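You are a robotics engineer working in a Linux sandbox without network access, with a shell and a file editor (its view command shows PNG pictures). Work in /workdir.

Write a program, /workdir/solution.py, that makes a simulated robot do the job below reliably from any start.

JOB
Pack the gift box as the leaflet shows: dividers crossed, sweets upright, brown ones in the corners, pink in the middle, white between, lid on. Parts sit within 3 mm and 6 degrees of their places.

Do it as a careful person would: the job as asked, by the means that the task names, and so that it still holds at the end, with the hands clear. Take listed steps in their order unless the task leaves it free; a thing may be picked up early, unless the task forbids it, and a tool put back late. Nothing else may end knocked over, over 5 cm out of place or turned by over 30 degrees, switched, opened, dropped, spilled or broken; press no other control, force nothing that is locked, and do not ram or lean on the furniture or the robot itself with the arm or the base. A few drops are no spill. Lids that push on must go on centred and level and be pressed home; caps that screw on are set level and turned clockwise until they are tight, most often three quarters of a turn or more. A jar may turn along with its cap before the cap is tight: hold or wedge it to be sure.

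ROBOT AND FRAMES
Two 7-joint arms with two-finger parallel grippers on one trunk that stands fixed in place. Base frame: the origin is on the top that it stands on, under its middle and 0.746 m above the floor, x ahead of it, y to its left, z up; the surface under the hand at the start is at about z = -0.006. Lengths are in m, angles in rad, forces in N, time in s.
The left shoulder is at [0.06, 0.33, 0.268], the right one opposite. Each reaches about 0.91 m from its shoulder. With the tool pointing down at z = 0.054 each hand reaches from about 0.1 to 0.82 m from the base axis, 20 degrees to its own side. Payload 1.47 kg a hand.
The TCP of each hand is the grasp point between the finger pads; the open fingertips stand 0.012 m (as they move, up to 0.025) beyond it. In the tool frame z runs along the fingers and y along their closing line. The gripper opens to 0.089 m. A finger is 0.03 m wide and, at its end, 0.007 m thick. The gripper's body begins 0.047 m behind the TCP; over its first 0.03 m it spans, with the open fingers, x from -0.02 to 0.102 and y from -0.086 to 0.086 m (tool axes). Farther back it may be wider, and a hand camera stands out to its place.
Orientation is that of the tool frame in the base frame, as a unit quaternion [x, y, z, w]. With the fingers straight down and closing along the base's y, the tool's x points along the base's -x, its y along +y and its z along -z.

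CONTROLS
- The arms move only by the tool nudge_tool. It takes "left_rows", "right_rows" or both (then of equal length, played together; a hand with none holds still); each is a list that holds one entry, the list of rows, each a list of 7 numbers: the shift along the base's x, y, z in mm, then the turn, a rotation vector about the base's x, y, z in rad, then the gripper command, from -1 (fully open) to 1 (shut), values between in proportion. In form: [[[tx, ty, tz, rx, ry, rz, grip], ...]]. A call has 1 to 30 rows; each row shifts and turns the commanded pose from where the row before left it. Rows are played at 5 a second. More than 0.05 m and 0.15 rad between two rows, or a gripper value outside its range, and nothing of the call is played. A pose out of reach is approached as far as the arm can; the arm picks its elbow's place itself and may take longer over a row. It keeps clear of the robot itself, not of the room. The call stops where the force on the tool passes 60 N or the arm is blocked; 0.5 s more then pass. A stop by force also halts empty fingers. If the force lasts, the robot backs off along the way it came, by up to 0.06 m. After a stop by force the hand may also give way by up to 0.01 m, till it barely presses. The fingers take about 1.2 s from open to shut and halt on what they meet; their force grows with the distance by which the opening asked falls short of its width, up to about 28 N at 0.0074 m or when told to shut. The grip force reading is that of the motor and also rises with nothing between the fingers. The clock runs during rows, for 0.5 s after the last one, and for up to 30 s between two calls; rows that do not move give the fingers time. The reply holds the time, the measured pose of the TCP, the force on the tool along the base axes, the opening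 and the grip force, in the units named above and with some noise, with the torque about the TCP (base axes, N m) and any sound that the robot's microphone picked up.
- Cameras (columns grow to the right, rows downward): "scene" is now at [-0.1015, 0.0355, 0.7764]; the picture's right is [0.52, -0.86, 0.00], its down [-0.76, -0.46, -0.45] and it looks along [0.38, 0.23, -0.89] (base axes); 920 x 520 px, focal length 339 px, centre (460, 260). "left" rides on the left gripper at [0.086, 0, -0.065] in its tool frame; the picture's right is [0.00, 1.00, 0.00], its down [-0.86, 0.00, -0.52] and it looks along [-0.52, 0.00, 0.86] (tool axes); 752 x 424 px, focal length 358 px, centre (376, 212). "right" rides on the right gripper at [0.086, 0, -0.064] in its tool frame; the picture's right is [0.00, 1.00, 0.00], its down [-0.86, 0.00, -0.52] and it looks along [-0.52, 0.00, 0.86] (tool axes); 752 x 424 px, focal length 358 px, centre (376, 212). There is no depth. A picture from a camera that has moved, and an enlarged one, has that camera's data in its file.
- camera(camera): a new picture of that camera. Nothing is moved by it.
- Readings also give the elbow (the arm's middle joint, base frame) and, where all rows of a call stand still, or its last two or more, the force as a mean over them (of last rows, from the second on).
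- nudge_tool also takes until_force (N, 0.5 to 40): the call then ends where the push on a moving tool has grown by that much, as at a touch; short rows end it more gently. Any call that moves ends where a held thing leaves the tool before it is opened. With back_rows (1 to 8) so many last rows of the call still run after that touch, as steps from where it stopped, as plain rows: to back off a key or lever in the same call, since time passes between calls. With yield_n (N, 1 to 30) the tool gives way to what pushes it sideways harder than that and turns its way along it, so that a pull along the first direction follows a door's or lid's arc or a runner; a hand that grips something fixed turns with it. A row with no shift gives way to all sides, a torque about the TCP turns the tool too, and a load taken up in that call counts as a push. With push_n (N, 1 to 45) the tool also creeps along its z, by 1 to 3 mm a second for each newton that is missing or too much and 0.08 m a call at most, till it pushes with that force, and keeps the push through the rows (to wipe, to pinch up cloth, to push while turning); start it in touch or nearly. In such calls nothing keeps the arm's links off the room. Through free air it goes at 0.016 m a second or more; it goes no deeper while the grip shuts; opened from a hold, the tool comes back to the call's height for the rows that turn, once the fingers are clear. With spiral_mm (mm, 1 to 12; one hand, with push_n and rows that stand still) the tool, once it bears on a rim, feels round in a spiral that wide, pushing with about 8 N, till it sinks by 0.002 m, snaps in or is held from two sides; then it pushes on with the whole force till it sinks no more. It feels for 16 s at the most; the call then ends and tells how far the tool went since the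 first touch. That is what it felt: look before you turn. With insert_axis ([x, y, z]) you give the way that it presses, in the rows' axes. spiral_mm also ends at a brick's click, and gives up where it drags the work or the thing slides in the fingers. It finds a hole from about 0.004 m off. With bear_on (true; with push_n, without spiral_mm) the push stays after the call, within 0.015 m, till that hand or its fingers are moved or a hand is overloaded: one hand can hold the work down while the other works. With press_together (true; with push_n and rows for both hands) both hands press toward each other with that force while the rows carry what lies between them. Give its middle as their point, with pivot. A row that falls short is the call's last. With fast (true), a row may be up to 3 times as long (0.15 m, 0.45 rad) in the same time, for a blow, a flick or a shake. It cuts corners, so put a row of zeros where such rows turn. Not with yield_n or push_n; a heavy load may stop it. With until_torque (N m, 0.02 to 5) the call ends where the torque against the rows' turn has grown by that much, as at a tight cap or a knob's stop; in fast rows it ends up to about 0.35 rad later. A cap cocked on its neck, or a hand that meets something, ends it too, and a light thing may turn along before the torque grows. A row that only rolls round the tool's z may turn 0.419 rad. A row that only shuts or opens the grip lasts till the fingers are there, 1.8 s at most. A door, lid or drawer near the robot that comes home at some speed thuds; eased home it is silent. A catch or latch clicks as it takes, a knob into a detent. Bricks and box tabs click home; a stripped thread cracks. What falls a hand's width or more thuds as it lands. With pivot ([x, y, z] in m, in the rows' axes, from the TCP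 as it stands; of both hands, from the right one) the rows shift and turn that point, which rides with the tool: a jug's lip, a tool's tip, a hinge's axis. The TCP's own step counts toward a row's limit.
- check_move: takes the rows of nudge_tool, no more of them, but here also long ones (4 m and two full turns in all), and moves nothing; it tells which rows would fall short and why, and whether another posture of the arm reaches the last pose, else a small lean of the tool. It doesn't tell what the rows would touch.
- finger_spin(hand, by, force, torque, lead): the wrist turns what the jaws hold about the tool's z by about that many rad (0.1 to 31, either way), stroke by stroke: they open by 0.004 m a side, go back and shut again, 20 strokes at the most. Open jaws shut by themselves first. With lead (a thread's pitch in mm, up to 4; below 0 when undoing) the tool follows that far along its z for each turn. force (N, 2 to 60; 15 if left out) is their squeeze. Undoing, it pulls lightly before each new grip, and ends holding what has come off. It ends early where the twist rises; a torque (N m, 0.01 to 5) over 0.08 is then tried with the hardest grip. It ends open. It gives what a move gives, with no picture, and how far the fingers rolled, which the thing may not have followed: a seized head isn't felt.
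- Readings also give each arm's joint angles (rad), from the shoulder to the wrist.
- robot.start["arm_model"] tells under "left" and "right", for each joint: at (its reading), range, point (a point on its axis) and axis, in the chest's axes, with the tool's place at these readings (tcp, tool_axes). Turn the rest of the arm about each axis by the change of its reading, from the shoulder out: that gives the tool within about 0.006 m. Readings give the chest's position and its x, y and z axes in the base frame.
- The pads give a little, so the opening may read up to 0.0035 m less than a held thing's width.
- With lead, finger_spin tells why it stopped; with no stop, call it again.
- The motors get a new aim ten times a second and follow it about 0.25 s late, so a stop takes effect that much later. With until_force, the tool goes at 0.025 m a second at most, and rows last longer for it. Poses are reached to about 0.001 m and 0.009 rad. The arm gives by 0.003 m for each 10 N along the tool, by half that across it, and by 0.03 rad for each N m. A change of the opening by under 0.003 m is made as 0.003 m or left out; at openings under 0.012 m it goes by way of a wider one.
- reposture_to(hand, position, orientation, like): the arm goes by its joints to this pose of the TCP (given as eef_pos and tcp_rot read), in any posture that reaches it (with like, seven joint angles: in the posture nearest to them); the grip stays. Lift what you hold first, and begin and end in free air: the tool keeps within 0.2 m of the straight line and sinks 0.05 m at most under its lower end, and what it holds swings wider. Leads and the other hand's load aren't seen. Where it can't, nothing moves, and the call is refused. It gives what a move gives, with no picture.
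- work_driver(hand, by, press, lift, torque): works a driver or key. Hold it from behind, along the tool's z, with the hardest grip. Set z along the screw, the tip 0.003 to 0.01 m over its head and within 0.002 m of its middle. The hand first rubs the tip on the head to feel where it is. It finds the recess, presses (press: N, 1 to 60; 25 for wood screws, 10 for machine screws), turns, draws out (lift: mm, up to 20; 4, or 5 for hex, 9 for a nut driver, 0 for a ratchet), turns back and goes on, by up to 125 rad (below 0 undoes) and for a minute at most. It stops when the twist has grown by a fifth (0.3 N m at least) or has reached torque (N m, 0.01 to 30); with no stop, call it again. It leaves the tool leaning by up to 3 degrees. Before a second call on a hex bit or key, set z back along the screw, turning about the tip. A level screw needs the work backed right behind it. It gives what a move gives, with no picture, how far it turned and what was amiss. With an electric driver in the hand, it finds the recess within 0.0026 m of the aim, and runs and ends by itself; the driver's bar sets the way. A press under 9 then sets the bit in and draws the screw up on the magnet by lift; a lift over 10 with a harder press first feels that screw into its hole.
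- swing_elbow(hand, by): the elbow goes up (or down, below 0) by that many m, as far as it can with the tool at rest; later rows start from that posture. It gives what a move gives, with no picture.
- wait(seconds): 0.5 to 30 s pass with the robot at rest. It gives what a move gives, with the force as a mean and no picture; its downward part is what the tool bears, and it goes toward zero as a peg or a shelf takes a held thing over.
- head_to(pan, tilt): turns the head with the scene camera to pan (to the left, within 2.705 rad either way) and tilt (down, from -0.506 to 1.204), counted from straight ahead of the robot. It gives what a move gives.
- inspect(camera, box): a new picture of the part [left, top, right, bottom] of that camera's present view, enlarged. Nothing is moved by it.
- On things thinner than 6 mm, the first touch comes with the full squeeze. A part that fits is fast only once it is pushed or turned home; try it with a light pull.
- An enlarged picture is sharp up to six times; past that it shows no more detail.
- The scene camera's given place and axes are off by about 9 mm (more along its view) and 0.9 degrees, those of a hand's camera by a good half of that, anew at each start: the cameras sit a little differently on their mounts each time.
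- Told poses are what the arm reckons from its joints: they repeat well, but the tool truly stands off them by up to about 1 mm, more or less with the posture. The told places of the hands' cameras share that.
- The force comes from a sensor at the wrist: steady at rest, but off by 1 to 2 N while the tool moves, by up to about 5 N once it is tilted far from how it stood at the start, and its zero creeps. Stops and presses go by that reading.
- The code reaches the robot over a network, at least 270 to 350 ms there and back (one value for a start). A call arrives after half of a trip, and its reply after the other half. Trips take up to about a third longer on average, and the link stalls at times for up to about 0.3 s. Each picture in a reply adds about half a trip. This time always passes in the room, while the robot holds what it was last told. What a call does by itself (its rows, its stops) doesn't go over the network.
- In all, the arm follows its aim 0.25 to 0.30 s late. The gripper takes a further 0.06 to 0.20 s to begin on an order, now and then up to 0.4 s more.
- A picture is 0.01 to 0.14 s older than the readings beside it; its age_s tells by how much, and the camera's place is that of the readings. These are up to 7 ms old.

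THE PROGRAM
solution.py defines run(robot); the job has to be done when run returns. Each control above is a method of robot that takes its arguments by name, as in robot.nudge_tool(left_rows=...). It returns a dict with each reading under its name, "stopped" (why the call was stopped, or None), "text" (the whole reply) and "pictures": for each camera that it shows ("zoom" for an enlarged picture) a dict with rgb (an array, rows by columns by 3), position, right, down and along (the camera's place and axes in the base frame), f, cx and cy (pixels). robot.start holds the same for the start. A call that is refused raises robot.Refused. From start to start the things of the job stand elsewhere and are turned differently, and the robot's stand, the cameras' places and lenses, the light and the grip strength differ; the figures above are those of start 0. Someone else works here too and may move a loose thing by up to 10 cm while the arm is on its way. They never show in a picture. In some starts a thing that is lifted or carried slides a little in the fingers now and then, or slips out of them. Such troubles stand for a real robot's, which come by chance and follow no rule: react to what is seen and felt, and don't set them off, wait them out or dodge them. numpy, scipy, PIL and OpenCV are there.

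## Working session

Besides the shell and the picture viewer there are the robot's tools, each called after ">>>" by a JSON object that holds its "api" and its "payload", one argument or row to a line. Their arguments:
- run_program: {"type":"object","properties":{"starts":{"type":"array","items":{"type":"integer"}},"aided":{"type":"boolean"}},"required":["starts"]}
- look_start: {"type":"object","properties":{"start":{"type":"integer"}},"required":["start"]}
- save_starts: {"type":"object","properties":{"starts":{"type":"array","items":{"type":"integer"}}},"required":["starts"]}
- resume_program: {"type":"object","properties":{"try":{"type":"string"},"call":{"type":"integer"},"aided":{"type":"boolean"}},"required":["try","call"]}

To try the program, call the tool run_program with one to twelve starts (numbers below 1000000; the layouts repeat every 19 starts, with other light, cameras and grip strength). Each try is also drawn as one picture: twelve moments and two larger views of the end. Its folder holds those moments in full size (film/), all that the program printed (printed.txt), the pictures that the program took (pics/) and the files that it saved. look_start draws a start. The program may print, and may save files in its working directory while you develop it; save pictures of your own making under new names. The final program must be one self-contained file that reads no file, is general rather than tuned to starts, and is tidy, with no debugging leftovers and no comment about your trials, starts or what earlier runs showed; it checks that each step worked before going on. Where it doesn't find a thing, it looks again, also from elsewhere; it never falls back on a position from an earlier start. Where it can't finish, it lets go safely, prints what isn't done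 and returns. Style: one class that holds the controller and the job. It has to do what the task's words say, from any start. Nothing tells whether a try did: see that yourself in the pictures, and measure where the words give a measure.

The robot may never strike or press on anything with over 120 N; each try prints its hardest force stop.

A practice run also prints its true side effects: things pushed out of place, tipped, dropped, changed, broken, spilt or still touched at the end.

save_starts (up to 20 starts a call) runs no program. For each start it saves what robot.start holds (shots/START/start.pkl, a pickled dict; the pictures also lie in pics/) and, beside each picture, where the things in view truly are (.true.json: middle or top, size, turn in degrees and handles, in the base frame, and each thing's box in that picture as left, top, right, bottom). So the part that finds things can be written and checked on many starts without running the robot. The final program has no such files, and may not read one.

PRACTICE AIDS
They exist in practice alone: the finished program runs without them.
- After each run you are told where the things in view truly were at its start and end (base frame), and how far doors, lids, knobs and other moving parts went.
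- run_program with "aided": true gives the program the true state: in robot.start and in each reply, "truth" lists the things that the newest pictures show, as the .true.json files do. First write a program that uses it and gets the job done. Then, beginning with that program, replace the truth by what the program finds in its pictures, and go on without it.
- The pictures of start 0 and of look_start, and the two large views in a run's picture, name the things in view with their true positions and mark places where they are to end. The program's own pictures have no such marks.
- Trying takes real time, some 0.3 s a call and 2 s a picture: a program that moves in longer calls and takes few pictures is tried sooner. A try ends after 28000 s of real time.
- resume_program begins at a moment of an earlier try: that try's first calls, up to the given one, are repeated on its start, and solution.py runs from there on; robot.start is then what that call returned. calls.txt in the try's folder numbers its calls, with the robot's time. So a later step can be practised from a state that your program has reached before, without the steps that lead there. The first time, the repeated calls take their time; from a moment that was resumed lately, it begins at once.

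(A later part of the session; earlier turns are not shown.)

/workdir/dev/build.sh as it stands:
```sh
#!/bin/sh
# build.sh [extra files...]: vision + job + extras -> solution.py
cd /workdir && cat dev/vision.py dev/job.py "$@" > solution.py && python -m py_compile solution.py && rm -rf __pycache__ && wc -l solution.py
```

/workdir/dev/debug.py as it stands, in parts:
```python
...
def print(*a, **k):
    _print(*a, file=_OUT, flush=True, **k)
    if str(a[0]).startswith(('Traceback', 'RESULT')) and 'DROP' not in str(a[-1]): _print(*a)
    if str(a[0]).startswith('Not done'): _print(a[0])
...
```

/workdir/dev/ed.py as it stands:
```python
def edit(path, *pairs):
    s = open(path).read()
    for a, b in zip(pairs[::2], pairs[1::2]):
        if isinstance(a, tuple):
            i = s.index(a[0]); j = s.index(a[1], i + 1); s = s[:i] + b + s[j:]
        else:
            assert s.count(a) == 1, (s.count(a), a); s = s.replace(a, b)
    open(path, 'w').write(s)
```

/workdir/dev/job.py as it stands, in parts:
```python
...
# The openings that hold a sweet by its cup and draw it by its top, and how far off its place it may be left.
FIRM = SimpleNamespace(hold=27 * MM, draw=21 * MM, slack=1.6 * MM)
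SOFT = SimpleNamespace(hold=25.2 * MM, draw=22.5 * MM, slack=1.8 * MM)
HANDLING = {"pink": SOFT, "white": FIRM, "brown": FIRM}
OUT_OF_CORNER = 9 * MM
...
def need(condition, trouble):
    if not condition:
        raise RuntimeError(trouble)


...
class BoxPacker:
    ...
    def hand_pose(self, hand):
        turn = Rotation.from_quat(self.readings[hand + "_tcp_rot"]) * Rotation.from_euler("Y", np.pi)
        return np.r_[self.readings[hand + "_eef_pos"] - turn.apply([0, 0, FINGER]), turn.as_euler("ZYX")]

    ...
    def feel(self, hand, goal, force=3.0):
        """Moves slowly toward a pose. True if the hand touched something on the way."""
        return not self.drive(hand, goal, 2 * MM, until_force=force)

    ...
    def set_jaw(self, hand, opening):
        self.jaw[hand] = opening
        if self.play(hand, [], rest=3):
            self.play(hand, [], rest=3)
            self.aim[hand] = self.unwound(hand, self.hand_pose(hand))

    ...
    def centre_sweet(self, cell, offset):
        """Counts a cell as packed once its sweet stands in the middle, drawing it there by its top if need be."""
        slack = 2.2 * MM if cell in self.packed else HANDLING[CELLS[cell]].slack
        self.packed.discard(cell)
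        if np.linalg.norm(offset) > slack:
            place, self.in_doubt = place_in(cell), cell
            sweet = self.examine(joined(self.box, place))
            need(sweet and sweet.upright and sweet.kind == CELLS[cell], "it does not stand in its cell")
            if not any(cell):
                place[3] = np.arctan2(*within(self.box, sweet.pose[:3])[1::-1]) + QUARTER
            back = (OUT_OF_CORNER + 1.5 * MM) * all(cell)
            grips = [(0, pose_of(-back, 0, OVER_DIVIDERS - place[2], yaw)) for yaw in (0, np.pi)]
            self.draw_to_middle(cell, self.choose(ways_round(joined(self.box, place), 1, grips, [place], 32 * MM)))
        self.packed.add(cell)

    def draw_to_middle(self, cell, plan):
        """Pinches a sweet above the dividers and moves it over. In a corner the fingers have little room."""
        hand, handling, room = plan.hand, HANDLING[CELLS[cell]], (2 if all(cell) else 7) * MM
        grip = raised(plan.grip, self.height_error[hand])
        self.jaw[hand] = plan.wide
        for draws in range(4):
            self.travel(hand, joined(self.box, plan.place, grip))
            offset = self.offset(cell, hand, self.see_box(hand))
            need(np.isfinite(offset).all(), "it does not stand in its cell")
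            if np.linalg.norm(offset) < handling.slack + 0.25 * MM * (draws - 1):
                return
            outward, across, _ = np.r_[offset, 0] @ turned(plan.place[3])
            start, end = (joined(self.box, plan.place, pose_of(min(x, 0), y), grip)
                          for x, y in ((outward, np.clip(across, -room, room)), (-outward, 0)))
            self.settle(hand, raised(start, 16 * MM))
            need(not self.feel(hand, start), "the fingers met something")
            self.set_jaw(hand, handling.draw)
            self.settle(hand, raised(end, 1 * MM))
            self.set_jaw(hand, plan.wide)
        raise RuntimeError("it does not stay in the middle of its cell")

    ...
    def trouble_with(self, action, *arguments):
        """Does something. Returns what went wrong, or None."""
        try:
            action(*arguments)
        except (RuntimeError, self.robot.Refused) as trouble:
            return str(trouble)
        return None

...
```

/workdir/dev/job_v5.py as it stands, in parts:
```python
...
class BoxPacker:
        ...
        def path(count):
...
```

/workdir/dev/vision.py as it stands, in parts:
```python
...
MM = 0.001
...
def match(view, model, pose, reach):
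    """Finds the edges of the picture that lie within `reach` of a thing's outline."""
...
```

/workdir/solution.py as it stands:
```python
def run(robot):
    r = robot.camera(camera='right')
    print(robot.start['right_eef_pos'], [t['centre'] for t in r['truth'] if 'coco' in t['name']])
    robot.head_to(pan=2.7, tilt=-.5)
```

```bash
cd /workdir; cat dev/debug.py; cat dev/acc.py; ls; ls runs 2>/dev/null | tail -30
```

```text
# ================= debug tail
import sys, pickle, traceback
np.set_printoptions(precision=2, suppress=True, linewidth=200)
_LOG = []
_OUT = open('debug.txt', 'w'); _print = print
def print(*a, **k):
    _print(*a, file=_OUT, flush=True, **k)
    if str(a[0]).startswith(('Traceback', 'RESULT')) and 'DROP' not in str(a[-1]): _print(*a)
    if str(a[0]).startswith('Not done'): _print(a[0])
def _p(p): return None if p is None else np.r_[p[:3] * 1000, np.degrees(p[3:])].round(1).tolist()
_fit = fit
def fit(views, model, prior, spread, *a, **k):
    r = _fit(views, model, prior, spread, *a, **k)
    fr = sys._getframe(1)
    if fr.f_code.co_qualname.startswith('BoxPacker') and fr.f_code.co_name != 'offset':
        name = [n for n, m in dict(BOX=BOX, LID=LID, DIV=DIVIDER, **SWEETS).items() if m is model] or ['?']
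        print('    fit', fr.f_code.co_name, name[0], _p(r[0]), 'd', _p(r[0] - prior), round(float(r[1]), 2))
        _LOG[-1].setdefault('fits', []).append((name[0], np.array(prior), r[0], views[0].origin, views[0].axes))
    return r
_bf = best_fit
def best_fit(view, model, guesses, *a):
    r = _bf(view, model, guesses, *a); fr = sys._getframe(1)
    if 'self' in fr.f_locals:
        name = [n for n, m in dict(BOX=BOX, LID=LID, DIV=DIVIDER, **SWEETS).items() if m is model] or ['?']
        print('    fit', fr.f_code.co_name, name[0], _p(r[0]), 'd', _p(r[0] - guesses[0]), round(float(r[1]), 2))
        _LOG[-1].setdefault('fits', []).append((name[0], np.array(guesses[0]), r[0], view.origin, view.axes))
    return r
_fl = fit_lens
def fit_lens(*a):
    r = _fl(*a); print('    lens', _p(r[0][:6]), round(r[0][6], 4), _p(r[1]), r[2]); return r
class _Robot:
    def __init__(s, r): s.r = r; s.start = r.start; s.Refused = r.Refused; s.n = 0; s.job = None
    def __getattr__(s, name):
        def call(**k):
            s.n += 1
            r = getattr(s.r, name)(**k)
            if r.get('pictures'):
                fr = sys._getframe(2); cam = k.get('camera'); j = s.job
                e = dict(n=s.n, cam=cam, where=fr.f_code.co_name, line=fr.f_lineno, truth=r.get('truth'), lens=j.lens.get(cam), box=j.box, table=j.table,
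                         state=pickle.dumps({k: getattr(j, k) for k in ('dividers_in', 'packed', 'vacated', 'spilt', 'in_doubt', 'rack_place', 'height_error', 'lid_place', 'mishap')}), zoom=name == 'inspect',
                         hand=j.hand_pose(cam) if cam in SIDE else None, opening=j.opening(cam) if cam in SIDE else None)
                _LOG.append(e); print('   look', len(_LOG) - 1, 'call', s.n, cam, e['where'])
            if name == 'nudge_tool' and 'short' in r['text']: print('   FELL call', s.n, [l for l in r['text'].split('\n') if 'short' in l][0][:260])
            if r.get('stopped') and 'as much as was asked' not in r['stopped']:
                print('   STOPPED call', s.n, r['stopped'])
            if name == 'check_move' and 'every row' not in r['text']: print('   check', list(k), r['text'][:130].replace('\n', ' '))
            for line in r['text'].split('\n'):
                if 'sound' in line or 'heard' in line or 'thud' in line: print('   SOUND call', s.n, line)
            return r
        return call
def _rel(truth):
    box = [t for t in truth or [] if t['name'] == 'gift box']
    if not box: return 'no truth'
    b = pose_of(*box[0]['centre'][:2], box[0]['foot_top_z'][0], wrapped(np.radians(box[0]['yaw']), QUARTER)); out = []
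    for t in truth:
        p = within(b, t['centre']) * 1000; z = round((t['foot_top_z'][0] - b[2]) * 1000); n = t['name'].split()[-1 if 'sweet' not in t['name'] else 0][:4]
        if n in ('box', 'leaf'): continue
        if abs(p[:2]).max() > 75:
            if t['tilt'] > 3: out.append('%s@%s t%d!' % (n, t['centre'], t['tilt']))
            continue
        e = wrapped(p[:2], 48 if 'sweet' in t['name'] else 24)
        out.append('%s %.1f z%d%s' % (n, np.hypot(*e), z, ' t%d' % t['tilt'] if t['tilt'] else ''))
    return '; '.join(out)
def _wrap(name):
    f = getattr(BoxPacker, name)
    def g(self, *a, **k):
        if name in _TOP: print('>>', name, [x for x in a if isinstance(x, (str, int)) or x.__class__ is tuple and isinstance(x[0], int)], 'call', self.robot.n, 't', self.readings['time_s'])
        r = f(self, *a, **k)
        if name == 'choose' and r: print('  plan', r.hand, _p(r.thing), _p(r.grip), _p(r.place))
        elif name == 'examine':
            T = [t for t in _LOG[-2]['truth'] or [] if t['name'].endswith('sweet')]; t = min(T, key=lambda t: apart(t['centre'], r.pose if r else a[0]), default=None)
            print('  examined', r and (r.kind, _p(r.pose), round(float(r.share), 2), len(r.neighbours)), t and (t['name'][:4], t['centre'], t['tilt']))
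        elif name == 'offset': print('  OFFSET', sys._getframe(1).f_code.co_name, a[0], (r * 1000).round(1), 'hand', ((turned(self.box[3] - self.aim[a[1]][3]) @ np.r_[r.clip(-1, 1), 0])[:2] * 1000).round(1))
        elif name == 'strays': print('  strays', [(_p(p), round(float(s), 2)) for p, s in r[1] if s > .3])
        elif name == 'drive':
            if not r and 'until_force' not in k: print('   SHORT call', self.robot.n, a[0], _p(a[1]), _p(self.hand_pose(a[0])))
        elif name == 'feel':
            if r: print('   touch call', self.robot.n, _p(self.hand_pose(a[0]) - a[1])[:3], self.readings[a[0] + '_ft_force'], self.readings[a[0] + '_moment'])
        elif name == 'settle':
            e = self.hand_pose(a[0]) - a[1]; e[3] = wrapped(e[3]); print('    settle', _p(e), 'jaw %.1f/%.1f' % (self.opening(a[0]) * 1000, self.readings[a[0] + '_grasp_force']))
        elif name == 'set_jaw': print('    jaw %.1f -> %.1f/%.1f' % (a[1] * 1000, self.opening(a[0]) * 1000, self.readings[a[0] + '_grasp_force']))
        elif name == 'trouble_with':
            if r: print('RESULT trouble', a[0].__name__, [x for x in a[1:] if isinstance(x, (str, int)) or x.__class__ is tuple and isinstance(x[0], int)], 'call', self.robot.n, r)
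        elif name == 'attempt' and _LOG: print('   TRUTH', _rel(_LOG[-1]['truth']))
        return r
    g.__name__ = name
    setattr(BoxPacker, name, g)
_TOP = [n for n in vars(BoxPacker) if n.split('_')[0] in ('pack', 'put', 'calibrate', 'take', 'line', 'recover', 'stand', 'centre', 'lower', 'press', 'check', 'draw', 'shift', 'free', 'fallen', 'pick', 'strays') or n == 'hand_over']
for _n in _TOP + ['choose', 'drive', 'settle', 'feel', 'set_jaw', 'trouble_with', 'attempt', 'examine', 'offset']: _wrap(_n)
def run(robot):
    r = _Robot(robot); r.job = BoxPacker(r)
    try:
        _main(r.job)
    except Exception:
        print(traceback.format_exc())
    print('END t', r.job.readings['time_s'], 'calls', r.n)
    pickle.dump(_LOG, open('log.pkl', 'wb'))
def _main(job):
    job.begin(); job.work()
import sys,glob,pickle,re,numpy as np
sys.path.insert(0,'dev')
from vision import *
rows=[]
for pat in sys.argv[1:]:
  for d in sorted(glob.glob('runs/'+pat)):
    L=pickle.load(open(d+'/log.pkl','rb')); cur=None
    for l in open(d+'/debug.txt'):
        m=re.match(r'   look (\d+) .* (\w+)$',l)
        if m and m.group(2)!='enlarged': cur=L[int(m.group(1))]
        m=re.match(r'  OFFSET (\w+) \((.*), (.*)\) \[(.*?)\]',l)
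        if m and cur['truth'] and 'inf' not in m.group(4):
            cell=np.array([int(m.group(2)),int(m.group(3))]); off=np.array(m.group(4).split(),float)
            b=[t for t in cur['truth'] if t['name']=='gift box'][0]
            bp=pose_of(*b['centre'],cur['box'][3]+wrapped(np.radians(b['yaw'])-cur['box'][3],QUARTER))
            if abs(bp[3]-cur['box'][3])<.012: bp[3]=cur['box'][3]
            e=[within(bp,t['centre'])[:2]*1000-48*cell for t in cur['truth'] if 'sweet' in t['name'] and 'tray' not in t['name']]
            e=min(e,key=np.linalg.norm,default=np.array([99,99]))
            if np.linalg.norm(e)<12: rows.append((m.group(1),abs(cell).sum(),off,e,(turned(bp[3]-cur['hand'][3])@np.r_[off-e,0])[:2],(turned(bp[3]-cur['hand'][3])@np.r_[e,0])[:2]))
for w in ('pack_sweet','draw_to_middle','check_sweets'):
    for k in range(3):
        R=[r for r in rows if r[0]==w and r[1]==k]
        if R:
            D=np.array([r[4] for r in R]); E=np.array([np.linalg.norm(r[3]) for r in R]); H=np.array([r[5] for r in R])
            print(w,k,len(R),'meas-true (hand axes) mean',D.mean(0).round(2),'sd',D.std(0).round(2),'max',np.linalg.norm(D,axis=1).max().round(1),'| true mean',H.mean(0).round(2),'rms',np.sqrt((E**2).mean()).round(2),'top',np.sort(E)[-4:].round(1))
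debug.txt
dev
pics
runs
shots
solution.py
start0
073_start13
073_start14
073_start20
073_start28
073_start32
073_start52
073_start56
073_start9
073_start98
074_start32
075_start56
076_start32
077_start56
078_start32
079_start1
080_start199
081_start199
082_start209
082_start210
082_start212
082_start215
082_start222
082_start223
082_start227
082_start229
082_start231
082_start237
082_start241
082_start242
083_start242
```

```bash
cd /workdir && python dev/acc.py '06[1-9]_*' '073_*' 2>&1 | tail -12; cat > dev/offs.py <<'E'
import sys,glob,re,numpy as np
R={}
for pat in sys.argv[1:]:
  for d in sorted(glob.glob('runs/'+pat)):
    nd=0
    for l in open(d+'/debug.txt'):
        m=re.match(r'  OFFSET (\w+) \((.*), (.*)\) \[(.*?)\]',l)
        if m:
            k=abs(int(m.group(2)))+abs(int(m.group(3)))
            R.setdefault((m.group(1),k),[]).append(np.linalg.norm(np.array(m.group(4).split(),float)))
        nd+= l.startswith('>> draw_to')
    print(d,nd,end='; ')
print()
for k in sorted(R):
    v=np.array(R[k]); print(k,len(v),'median',np.median(v).round(2),[ (t,int((v>t).sum())) for t in (1.0,1.3,1.5,1.6,1.8,2.2,3)])
E
python dev/offs.py '070_*' '082_*'
```

```text
pack_sweet 0 7 meas-true (hand axes) mean [ 0.55 -0.02] sd [0.57 0.51] max 1.3 | true mean [ 0.35 -0.09] rms 1.25 top [1.4 1.4 1.4 2. ]
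pack_sweet 1 28 meas-true (hand axes) mean [0.2  0.06] sd [0.59 0.51] max 1.9 | true mean [ 0.82 -0.18] rms 1.47 top [2.2 2.3 2.4 3. ]
pack_sweet 2 27 meas-true (hand axes) mean [ 0.03 -0.13] sd [0.66 0.53] max 1.8 | true mean [ 0.69 -0.08] rms 1.44 top [2.1 2.2 2.3 3. ]
draw_to_middle 0 5 meas-true (hand axes) mean [0.59 0.12] sd [0.54 0.23] max 1.1 | true mean [-0.05 -0.77] rms 1.41 top [1.  1.4 1.4 2. ]
draw_to_middle 1 17 meas-true (hand axes) mean [ 0.18 -0.15] sd [0.48 0.52] max 1.3 | true mean [0.31 0.2 ] rms 1.77 top [2.3 2.4 2.9 3. ]
draw_to_middle 2 18 meas-true (hand axes) mean [ 0.29 -0.11] sd [0.65 0.49] max 1.6 | true mean [0.25 0.15] rms 1.54 top [1.7 2.2 2.2 3. ]
check_sweets 0 13 meas-true (hand axes) mean [0.13 0.06] sd [0.71 0.43] max 1.4 | true mean [ 0.05 -0.22] rms 0.96 top [1.  1.4 1.4 1.4]
check_sweets 1 36 meas-true (hand axes) mean [0.27 0.01] sd [0.75 0.54] max 1.9 | true mean [ 0.03 -0.  ] rms 1.33 top [2.1 2.1 2.3 2.9]
check_sweets 2 24 meas-true (hand axes) mean [-0.28  0.01] sd [0.59 0.55] max 1.4 | true mean [0.25 0.28] rms 1.09 top [1.4 1.6 1.8 2. ]
runs/070_start192 1; runs/070_start194 4; runs/070_start195 2; runs/070_start197 3; runs/070_start198 1; runs/070_start199 4; runs/070_start200 3; runs/070_start201 18; runs/070_start202 2; runs/070_start205 2; runs/070_start206 2; runs/070_start207 0; runs/082_start209 2; runs/082_start210 4; runs/082_start212 2; runs/082_start215 2; runs/082_start222 0; runs/082_start223 0; runs/082_start227 2; runs/082_start229 2; runs/082_start231 2; runs/082_start237 2; runs/082_start241 2; runs/082_start242 0; 
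('check_sweets', 0) 42 median 1.28 [(1.0, 26), (1.3, 21), (1.5, 17), (1.6, 13), (1.8, 8), (2.2, 4), (3, 3)]
('check_sweets', 1) 146 median 0.94 [(1.0, 65), (1.3, 39), (1.5, 24), (1.6, 23), (1.8, 17), (2.2, 8), (3, 3)]
('check_sweets', 2) 126 median 1.04 [(1.0, 64), (1.3, 41), (1.5, 31), (1.6, 24), (1.8, 20), (2.2, 7), (3, 1)]
('draw_to_middle', 0) 14 median 3.67 [(1.0, 14), (1.3, 14), (1.5, 14), (1.6, 13), (1.8, 13), (2.2, 13), (3, 9)]
('draw_to_middle', 1) 55 median 1.7 [(1.0, 35), (1.3, 33), (1.5, 31), (1.6, 31), (1.8, 25), (2.2, 15), (3, 8)]
('draw_to_middle', 2) 54 median 1.8 [(1.0, 34), (1.3, 33), (1.5, 33), (1.6, 31), (1.8, 26), (2.2, 14), (3, 3)]
('pack_sweet', 0) 24 median 0.98 [(1.0, 12), (1.3, 7), (1.5, 5), (1.6, 5), (1.8, 3), (2.2, 1), (3, 1)]
('pack_sweet', 1) 96 median 1.13 [(1.0, 55), (1.3, 36), (1.5, 25), (1.6, 18), (1.8, 13), (2.2, 4), (3, 1)]
('pack_sweet', 2) 96 median 1.12 [(1.0, 59), (1.3, 39), (1.5, 28), (1.6, 24), (1.8, 19), (2.2, 9), (3, 3)]
```

```bash
cd /workdir && grep -h -B3 "RESULT trouble" runs/070_*/debug.txt runs/082_*/debug.txt | grep -E "RESULT|touch" | cut -c1-170
```

```text
RESULT trouble pack_divider [3] call 163 it slipped out of the fingers
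   touch call 427 [-0.1, 1.0, 1.3] [0.0, -0.1, 0.0] [0.02, 0.01, -0.02]
RESULT trouble pack_sweet [(-1, 1)] call 427 the fingers met something
   touch call 492 [0.6, 0.1, 2.5] [0.0, -0.8, 0.3] [0.14, 0.02, 0.02]
RESULT trouble pack_sweet [(-1, -1)] call 492 the fingers met something
RESULT trouble put_lid [] call 569 it slipped out of the fingers
   touch call 182 [-0.1, 0.0, 38.8] [0.3, 0.6, 0.7] [-0.07, 0.04, -0.02]
   touch call 185 [-0.2, 0.1, 38.7] [0.5, 0.4, 0.7] [-0.05, 0.05, -0.01]
RESULT trouble pack_divider [1] call 185 it does not go into its guides
   touch call 239 [-0.3, -0.3, 15.1] [-0.1, -0.3, 0.1] [0.07, -0.03, -0.02]
RESULT trouble pack_divider [1] call 239 the fingers met something
RESULT trouble pack_divider [2] call 317 it is not where it was seen
RESULT trouble calibrate ['right'] call 17 the views of the box do not agree
   touch call 243 [0.2, 0.5, 1.5] [0.4, 0.0, 0.3] [-0.03, 0.06, 0.0]
RESULT trouble pack_sweet [(0, 0)] call 243 the fingers met something
   touch call 295 [0.3, 0.5, 2.9] [0.4, 0.7, 0.1] [-0.1, 0.05, 0.0]
RESULT trouble check_sweets [] call 295 the fingers met something
   touch call 344 [0.6, 0.6, 1.5] [0.3, 0.8, 0.1] [-0.12, 0.06, 0.0]
RESULT trouble check_sweets [] call 344 the fingers met something
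   touch call 593 [-0.3, -0.1, 2.7] [-1.1, 0.0, 0.3] [-0.01, -0.14, 0.01]
RESULT trouble pack_sweet [(-1, 0)] call 593 the fingers met something
   touch call 630 [0.3, -0.2, 0.6] [-1.2, 0.2, 0.4] [-0.04, -0.17, 0.03]
RESULT trouble check_sweets [] call 630 the fingers met something
   touch call 680 [0.2, -0.4, 2.1] [-1.1, 0.4, 0.6] [-0.02, -0.16, 0.03]
RESULT trouble check_sweets [] call 680 the fingers met something
   touch call 878 [0.2, -0.1, 2.9] [1.3, 1.3, -0.8] [-0.19, 0.2, 0.0]
RESULT trouble pack_sweet [(-1, 1)] call 878 the fingers met something
   touch call 909 [0.3, -0.9, 3.3] [1.6, 1.2, -0.6] [-0.18, 0.25, 0.0]
RESULT trouble check_sweets [] call 909 the fingers met something
   touch call 942 [0.2, 0.5, 2.8] [1.3, 0.8, -1.4] [-0.11, 0.19, 0.0]
RESULT trouble check_sweets [] call 942 the fingers met something
   touch call 1004 [0.6, 0.4, 2.4] [1.6, 0.8, -0.8] [-0.12, 0.24, -0.01]
RESULT trouble check_sweets [] call 1004 the fingers met something
   touch call 465 [-0.1, -0.4, 3.0] [0.0, -0.6, -0.2] [0.1, 0.04, 0.0]
RESULT trouble pack_sweet [(-1, -1)] call 465 the fingers met something
RESULT trouble pack_divider [3] call 161 it is not where it was seen
RESULT trouble put_lid [] call 566 it slipped out of the fingers
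RESULT trouble pack_sweet [(0, 0)] call 203 the fingers closed on nothing
   touch call 270 [0.2, 0.4, 23.0] [0.1, 0.6, 0.9] [-0.11, -0.02, 0.0]
RESULT trouble pack_sweet [(1, 0)] call 270 the fingers met something
RESULT trouble pack_sweet [(-1, -1)] call 478 it is not where it was seen
   touch call 532 [0.1, -0.0, 1.0] [-0.6, -0.2, -0.4] [0.02, -0.12, 0.02]
RESULT trouble pack_sweet [(-1, -1)] call 532 the fingers met something
RESULT trouble pack_divider [3] call 135 it is not where it was seen
RESULT trouble pack_sweet [(0, 1)] call 225 the fingers closed on nothing
   touch call 80 [0.3, 0.1, 23.6] [-0.1, -0.3, 0.2] [0.07, -0.01, 0.01]
RESULT trouble pack_divider [1] call 80 the fingers met something
```

```bash
cd /workdir && grep -l "call 532 the fingers met" runs/082_*/debug.txt; f=$(grep -l "call 532 the fingers met" runs/082_*/debug.txt); grep -B22 -A45 "call 532 the fingers met" $f | cut -c1-190
```

```text
runs/082_start210/debug.txt
    settle [-0.2, -0.1, 0.2, -0.1, 0.0, -0.1] jaw 31.2/11.9
    jaw 35.0 -> 35.2/0.1
    jaw 24.5 -> 24.0/0.2
    jaw 32.0 -> 31.9/0.1
   look 98 call 516 left pack_sweet
    fit measure_box BOX [364.6, 44.5, -3.2, -4.2, 0.0, 0.0] d [-0.1, -0.1, 0.1, -0.0, 0.0, 0.0] 0.7
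   look 99 call 517 left offset
  OFFSET pack_sweet (-1, -1) [1.8 0. ] hand [ 1.2 -1.2]
>> centre_sweet [(-1, -1)] call 517 t 999.0
   look 100 call 520 left look_at
   look 101 call 521 left examine
   look 102 call 524 left look_at
   look 103 call 525 left examine
  examined ('brown', [315.2, 0.6, 17.7, 0.0, 0.0, 0.0], 0.6, 7) None
  plan left [313.2, 0.1, 17.3, -139.2, 0.0, 0.0] [-10.5, 0.0, 6.9, 180.0, 0.0, 0.0] [-48.0, -48.0, 20.6, -135.0, 0.0, 0.0]
>> draw_to_middle [(-1, -1)] call 526 t 1008.5
   look 104 call 528 left see_box
    fit measure_box BOX [364.7, 44.6, -3.2, -4.1, 0.0, 0.0] d [0.1, 0.0, 0.1, 0.0, 0.0, 0.0] 0.73
   look 105 call 529 left offset
  OFFSET draw_to_middle (-1, -1) [1.8 0. ] hand [ 1.2 -1.2]
    settle [0.4, -0.4, -0.2, -0.1, 0.2, 0.1] jaw 31.9/0.0
   touch call 532 [0.1, -0.0, 1.0] [-0.6, -0.2, -0.4] [0.02, -0.12, 0.02]
RESULT trouble pack_sweet [(-1, -1)] call 532 the fingers met something
>> recover [] call 532 t 1020.5
   TRUTH no truth
>> check_sweets [] call 533 t 1022.6
   look 106 call 536 left look_at
    fit measure_box BOX [365.1, 44.2, -3.5, -4.1, 0.0, 0.0] d [0.4, -0.3, -0.2, -0.0, 0.0, 0.0] 0.79
>> stand_up [] call 536 t 1025.5
   look 107 call 539 left look_at
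   look 108 call 540 left examine
   look 109 call 543 left look_at
   look 110 call 544 left examine
  examined ('brown', [315.4, 0.3, 17.6, 0.0, 0.0, 0.0], 0.63, 5) None
   look 111 call 547 left look_at
    fit measure_box BOX [365.1, 44.5, -3.4, -4.2, 0.0, 0.0] d [-0.1, 0.3, -0.1, -0.0, 0.0, 0.0] 0.78
   look 112 call 548 left offset
  OFFSET check_sweets (-1, -1) [2. 0.] hand [-0.3 -2. ]
  OFFSET check_sweets (-1, 0) [1. 0.] hand [-0.1 -1. ]
   look 113 call 549 left offset
  OFFSET check_sweets (-1, 1) [ 0.  -1.3] hand [-1.2  0.2]
  OFFSET check_sweets (0, -1) [-0.3 -0.6] hand [-0.6  0.4]
  OFFSET check_sweets (0, 0) [0.4 0.7] hand [ 0.6 -0.5]
  OFFSET check_sweets (0, 1) [ 0.1 -0.8] hand [-0.8  0.1]
   look 114 call 550 left offset
  OFFSET check_sweets (1, -1) [0.5 0.3] hand [ 0.2 -0.5]
  OFFSET check_sweets (1, 0) [0.6 0.8] hand [ 0.7 -0.7]
   look 115 call 551 left offset
  OFFSET check_sweets (1, 1) [ 0.5 -0.3] hand [-0.3 -0.5]
>> centre_sweet [(-1, -1)] call 551 t 1039.5
>> centre_sweet [(-1, 0)] call 551 t 1039.5
>> centre_sweet [(-1, 1)] call 551 t 1039.5
>> centre_sweet [(0, -1)] call 551 t 1039.5
>> centre_sweet [(0, 0)] call 551 t 1039.5
>> centre_sweet [(0, 1)] call 551 t 1039.5
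>> centre_sweet [(1, -1)] call 551 t 1039.5
>> centre_sweet [(1, 0)] call 551 t 1039.5
>> centre_sweet [(1, 1)] call 551 t 1039.5
   TRUTH no truth
>> put_lid [] call 551 t 1039.5
   look 116 call 554 scene sightings
>> check_sweets [] call 554 t 1050.1
   look 117 call 557 left look_at
    fit measure_box BOX [365.1, 44.3, -3.6, -4.1, 0.0, 0.0] d [0.1, -0.2, -0.2, 0.0, 0.0, 0.0] 0.77
   look 118 call 560 left look_at
    fit measure_box BOX [365.0, 44.2, -3.5, -4.2, 0.0, 0.0] d [-0.2, -0.1, -0.2, -0.0, 0.0, 0.0] 0.76
   look 119 call 561 left offset
  OFFSET check_sweets (-1, -1) [ 2.3 -0.3] hand [-0.6 -2.2]
```

```bash
cd /workdir && cat > /tmp/e1.py <<'E'
import sys; sys.path.insert(0,'dev')
from ed import edit
edit('dev/job.py',
'draw=21 * MM, slack=1.6 * MM)','draw=21 * MM, slack=1.4 * MM)',
'draw=22.5 * MM, slack=1.8 * MM)','draw=22.5 * MM, slack=1.6 * MM)',
'slack = 2.2 * MM if cell in self.packed','slack = 2 * MM if cell in self.packed',
'''            back = (OUT_OF_CORNER + 1.5 * MM) * all(cell)
''','''            back, wide = (OUT_OF_CORNER + 1.5 * MM, 29.5 * MM) if all(cell) else (0, 32 * MM)
''',
'1, grips, [place], 32 * MM)))','1, grips, [place], wide)))',
'''            need(not self.feel(hand, start), "the fingers met something")
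            self.set_jaw(hand, handling.draw)''','''            self.feel(hand, start)
            need(self.hand_pose(hand)[2] < start[2] + 1.5 * MM, "the fingers met something")
            self.set_jaw(hand, handling.draw)''',
'except (RuntimeError, self.robot.Refused) as trouble:','except (RuntimeError, ValueError, cv2.error, self.robot.Refused) as trouble:')
E
python /tmp/e1.py && dev/build.sh dev/debug.py; python -c "
for s in range(300,340): print(s,s%19,end=' | ')"
```

```text
1737 solution.py
300 15 | 301 16 | 302 17 | 303 18 | 304 0 | 305 1 | 306 2 | 307 3 | 308 4 | 309 5 | 310 6 | 311 7 | 312 8 | 313 9 | 314 10 | 315 11 | 316 12 | 317 13 | 318 14 | 319 15 | 320 16 | 321 17 | 322 18 | 323 0 | 324 1 | 325 2 | 326 3 | 327 4 | 328 5 | 329 6 | 330 7 | 331 8 | 332 9 | 333 10 | 334 11 | 335 12 | 336 13 | 337 14 | 338 15 | 339 16 | 
```

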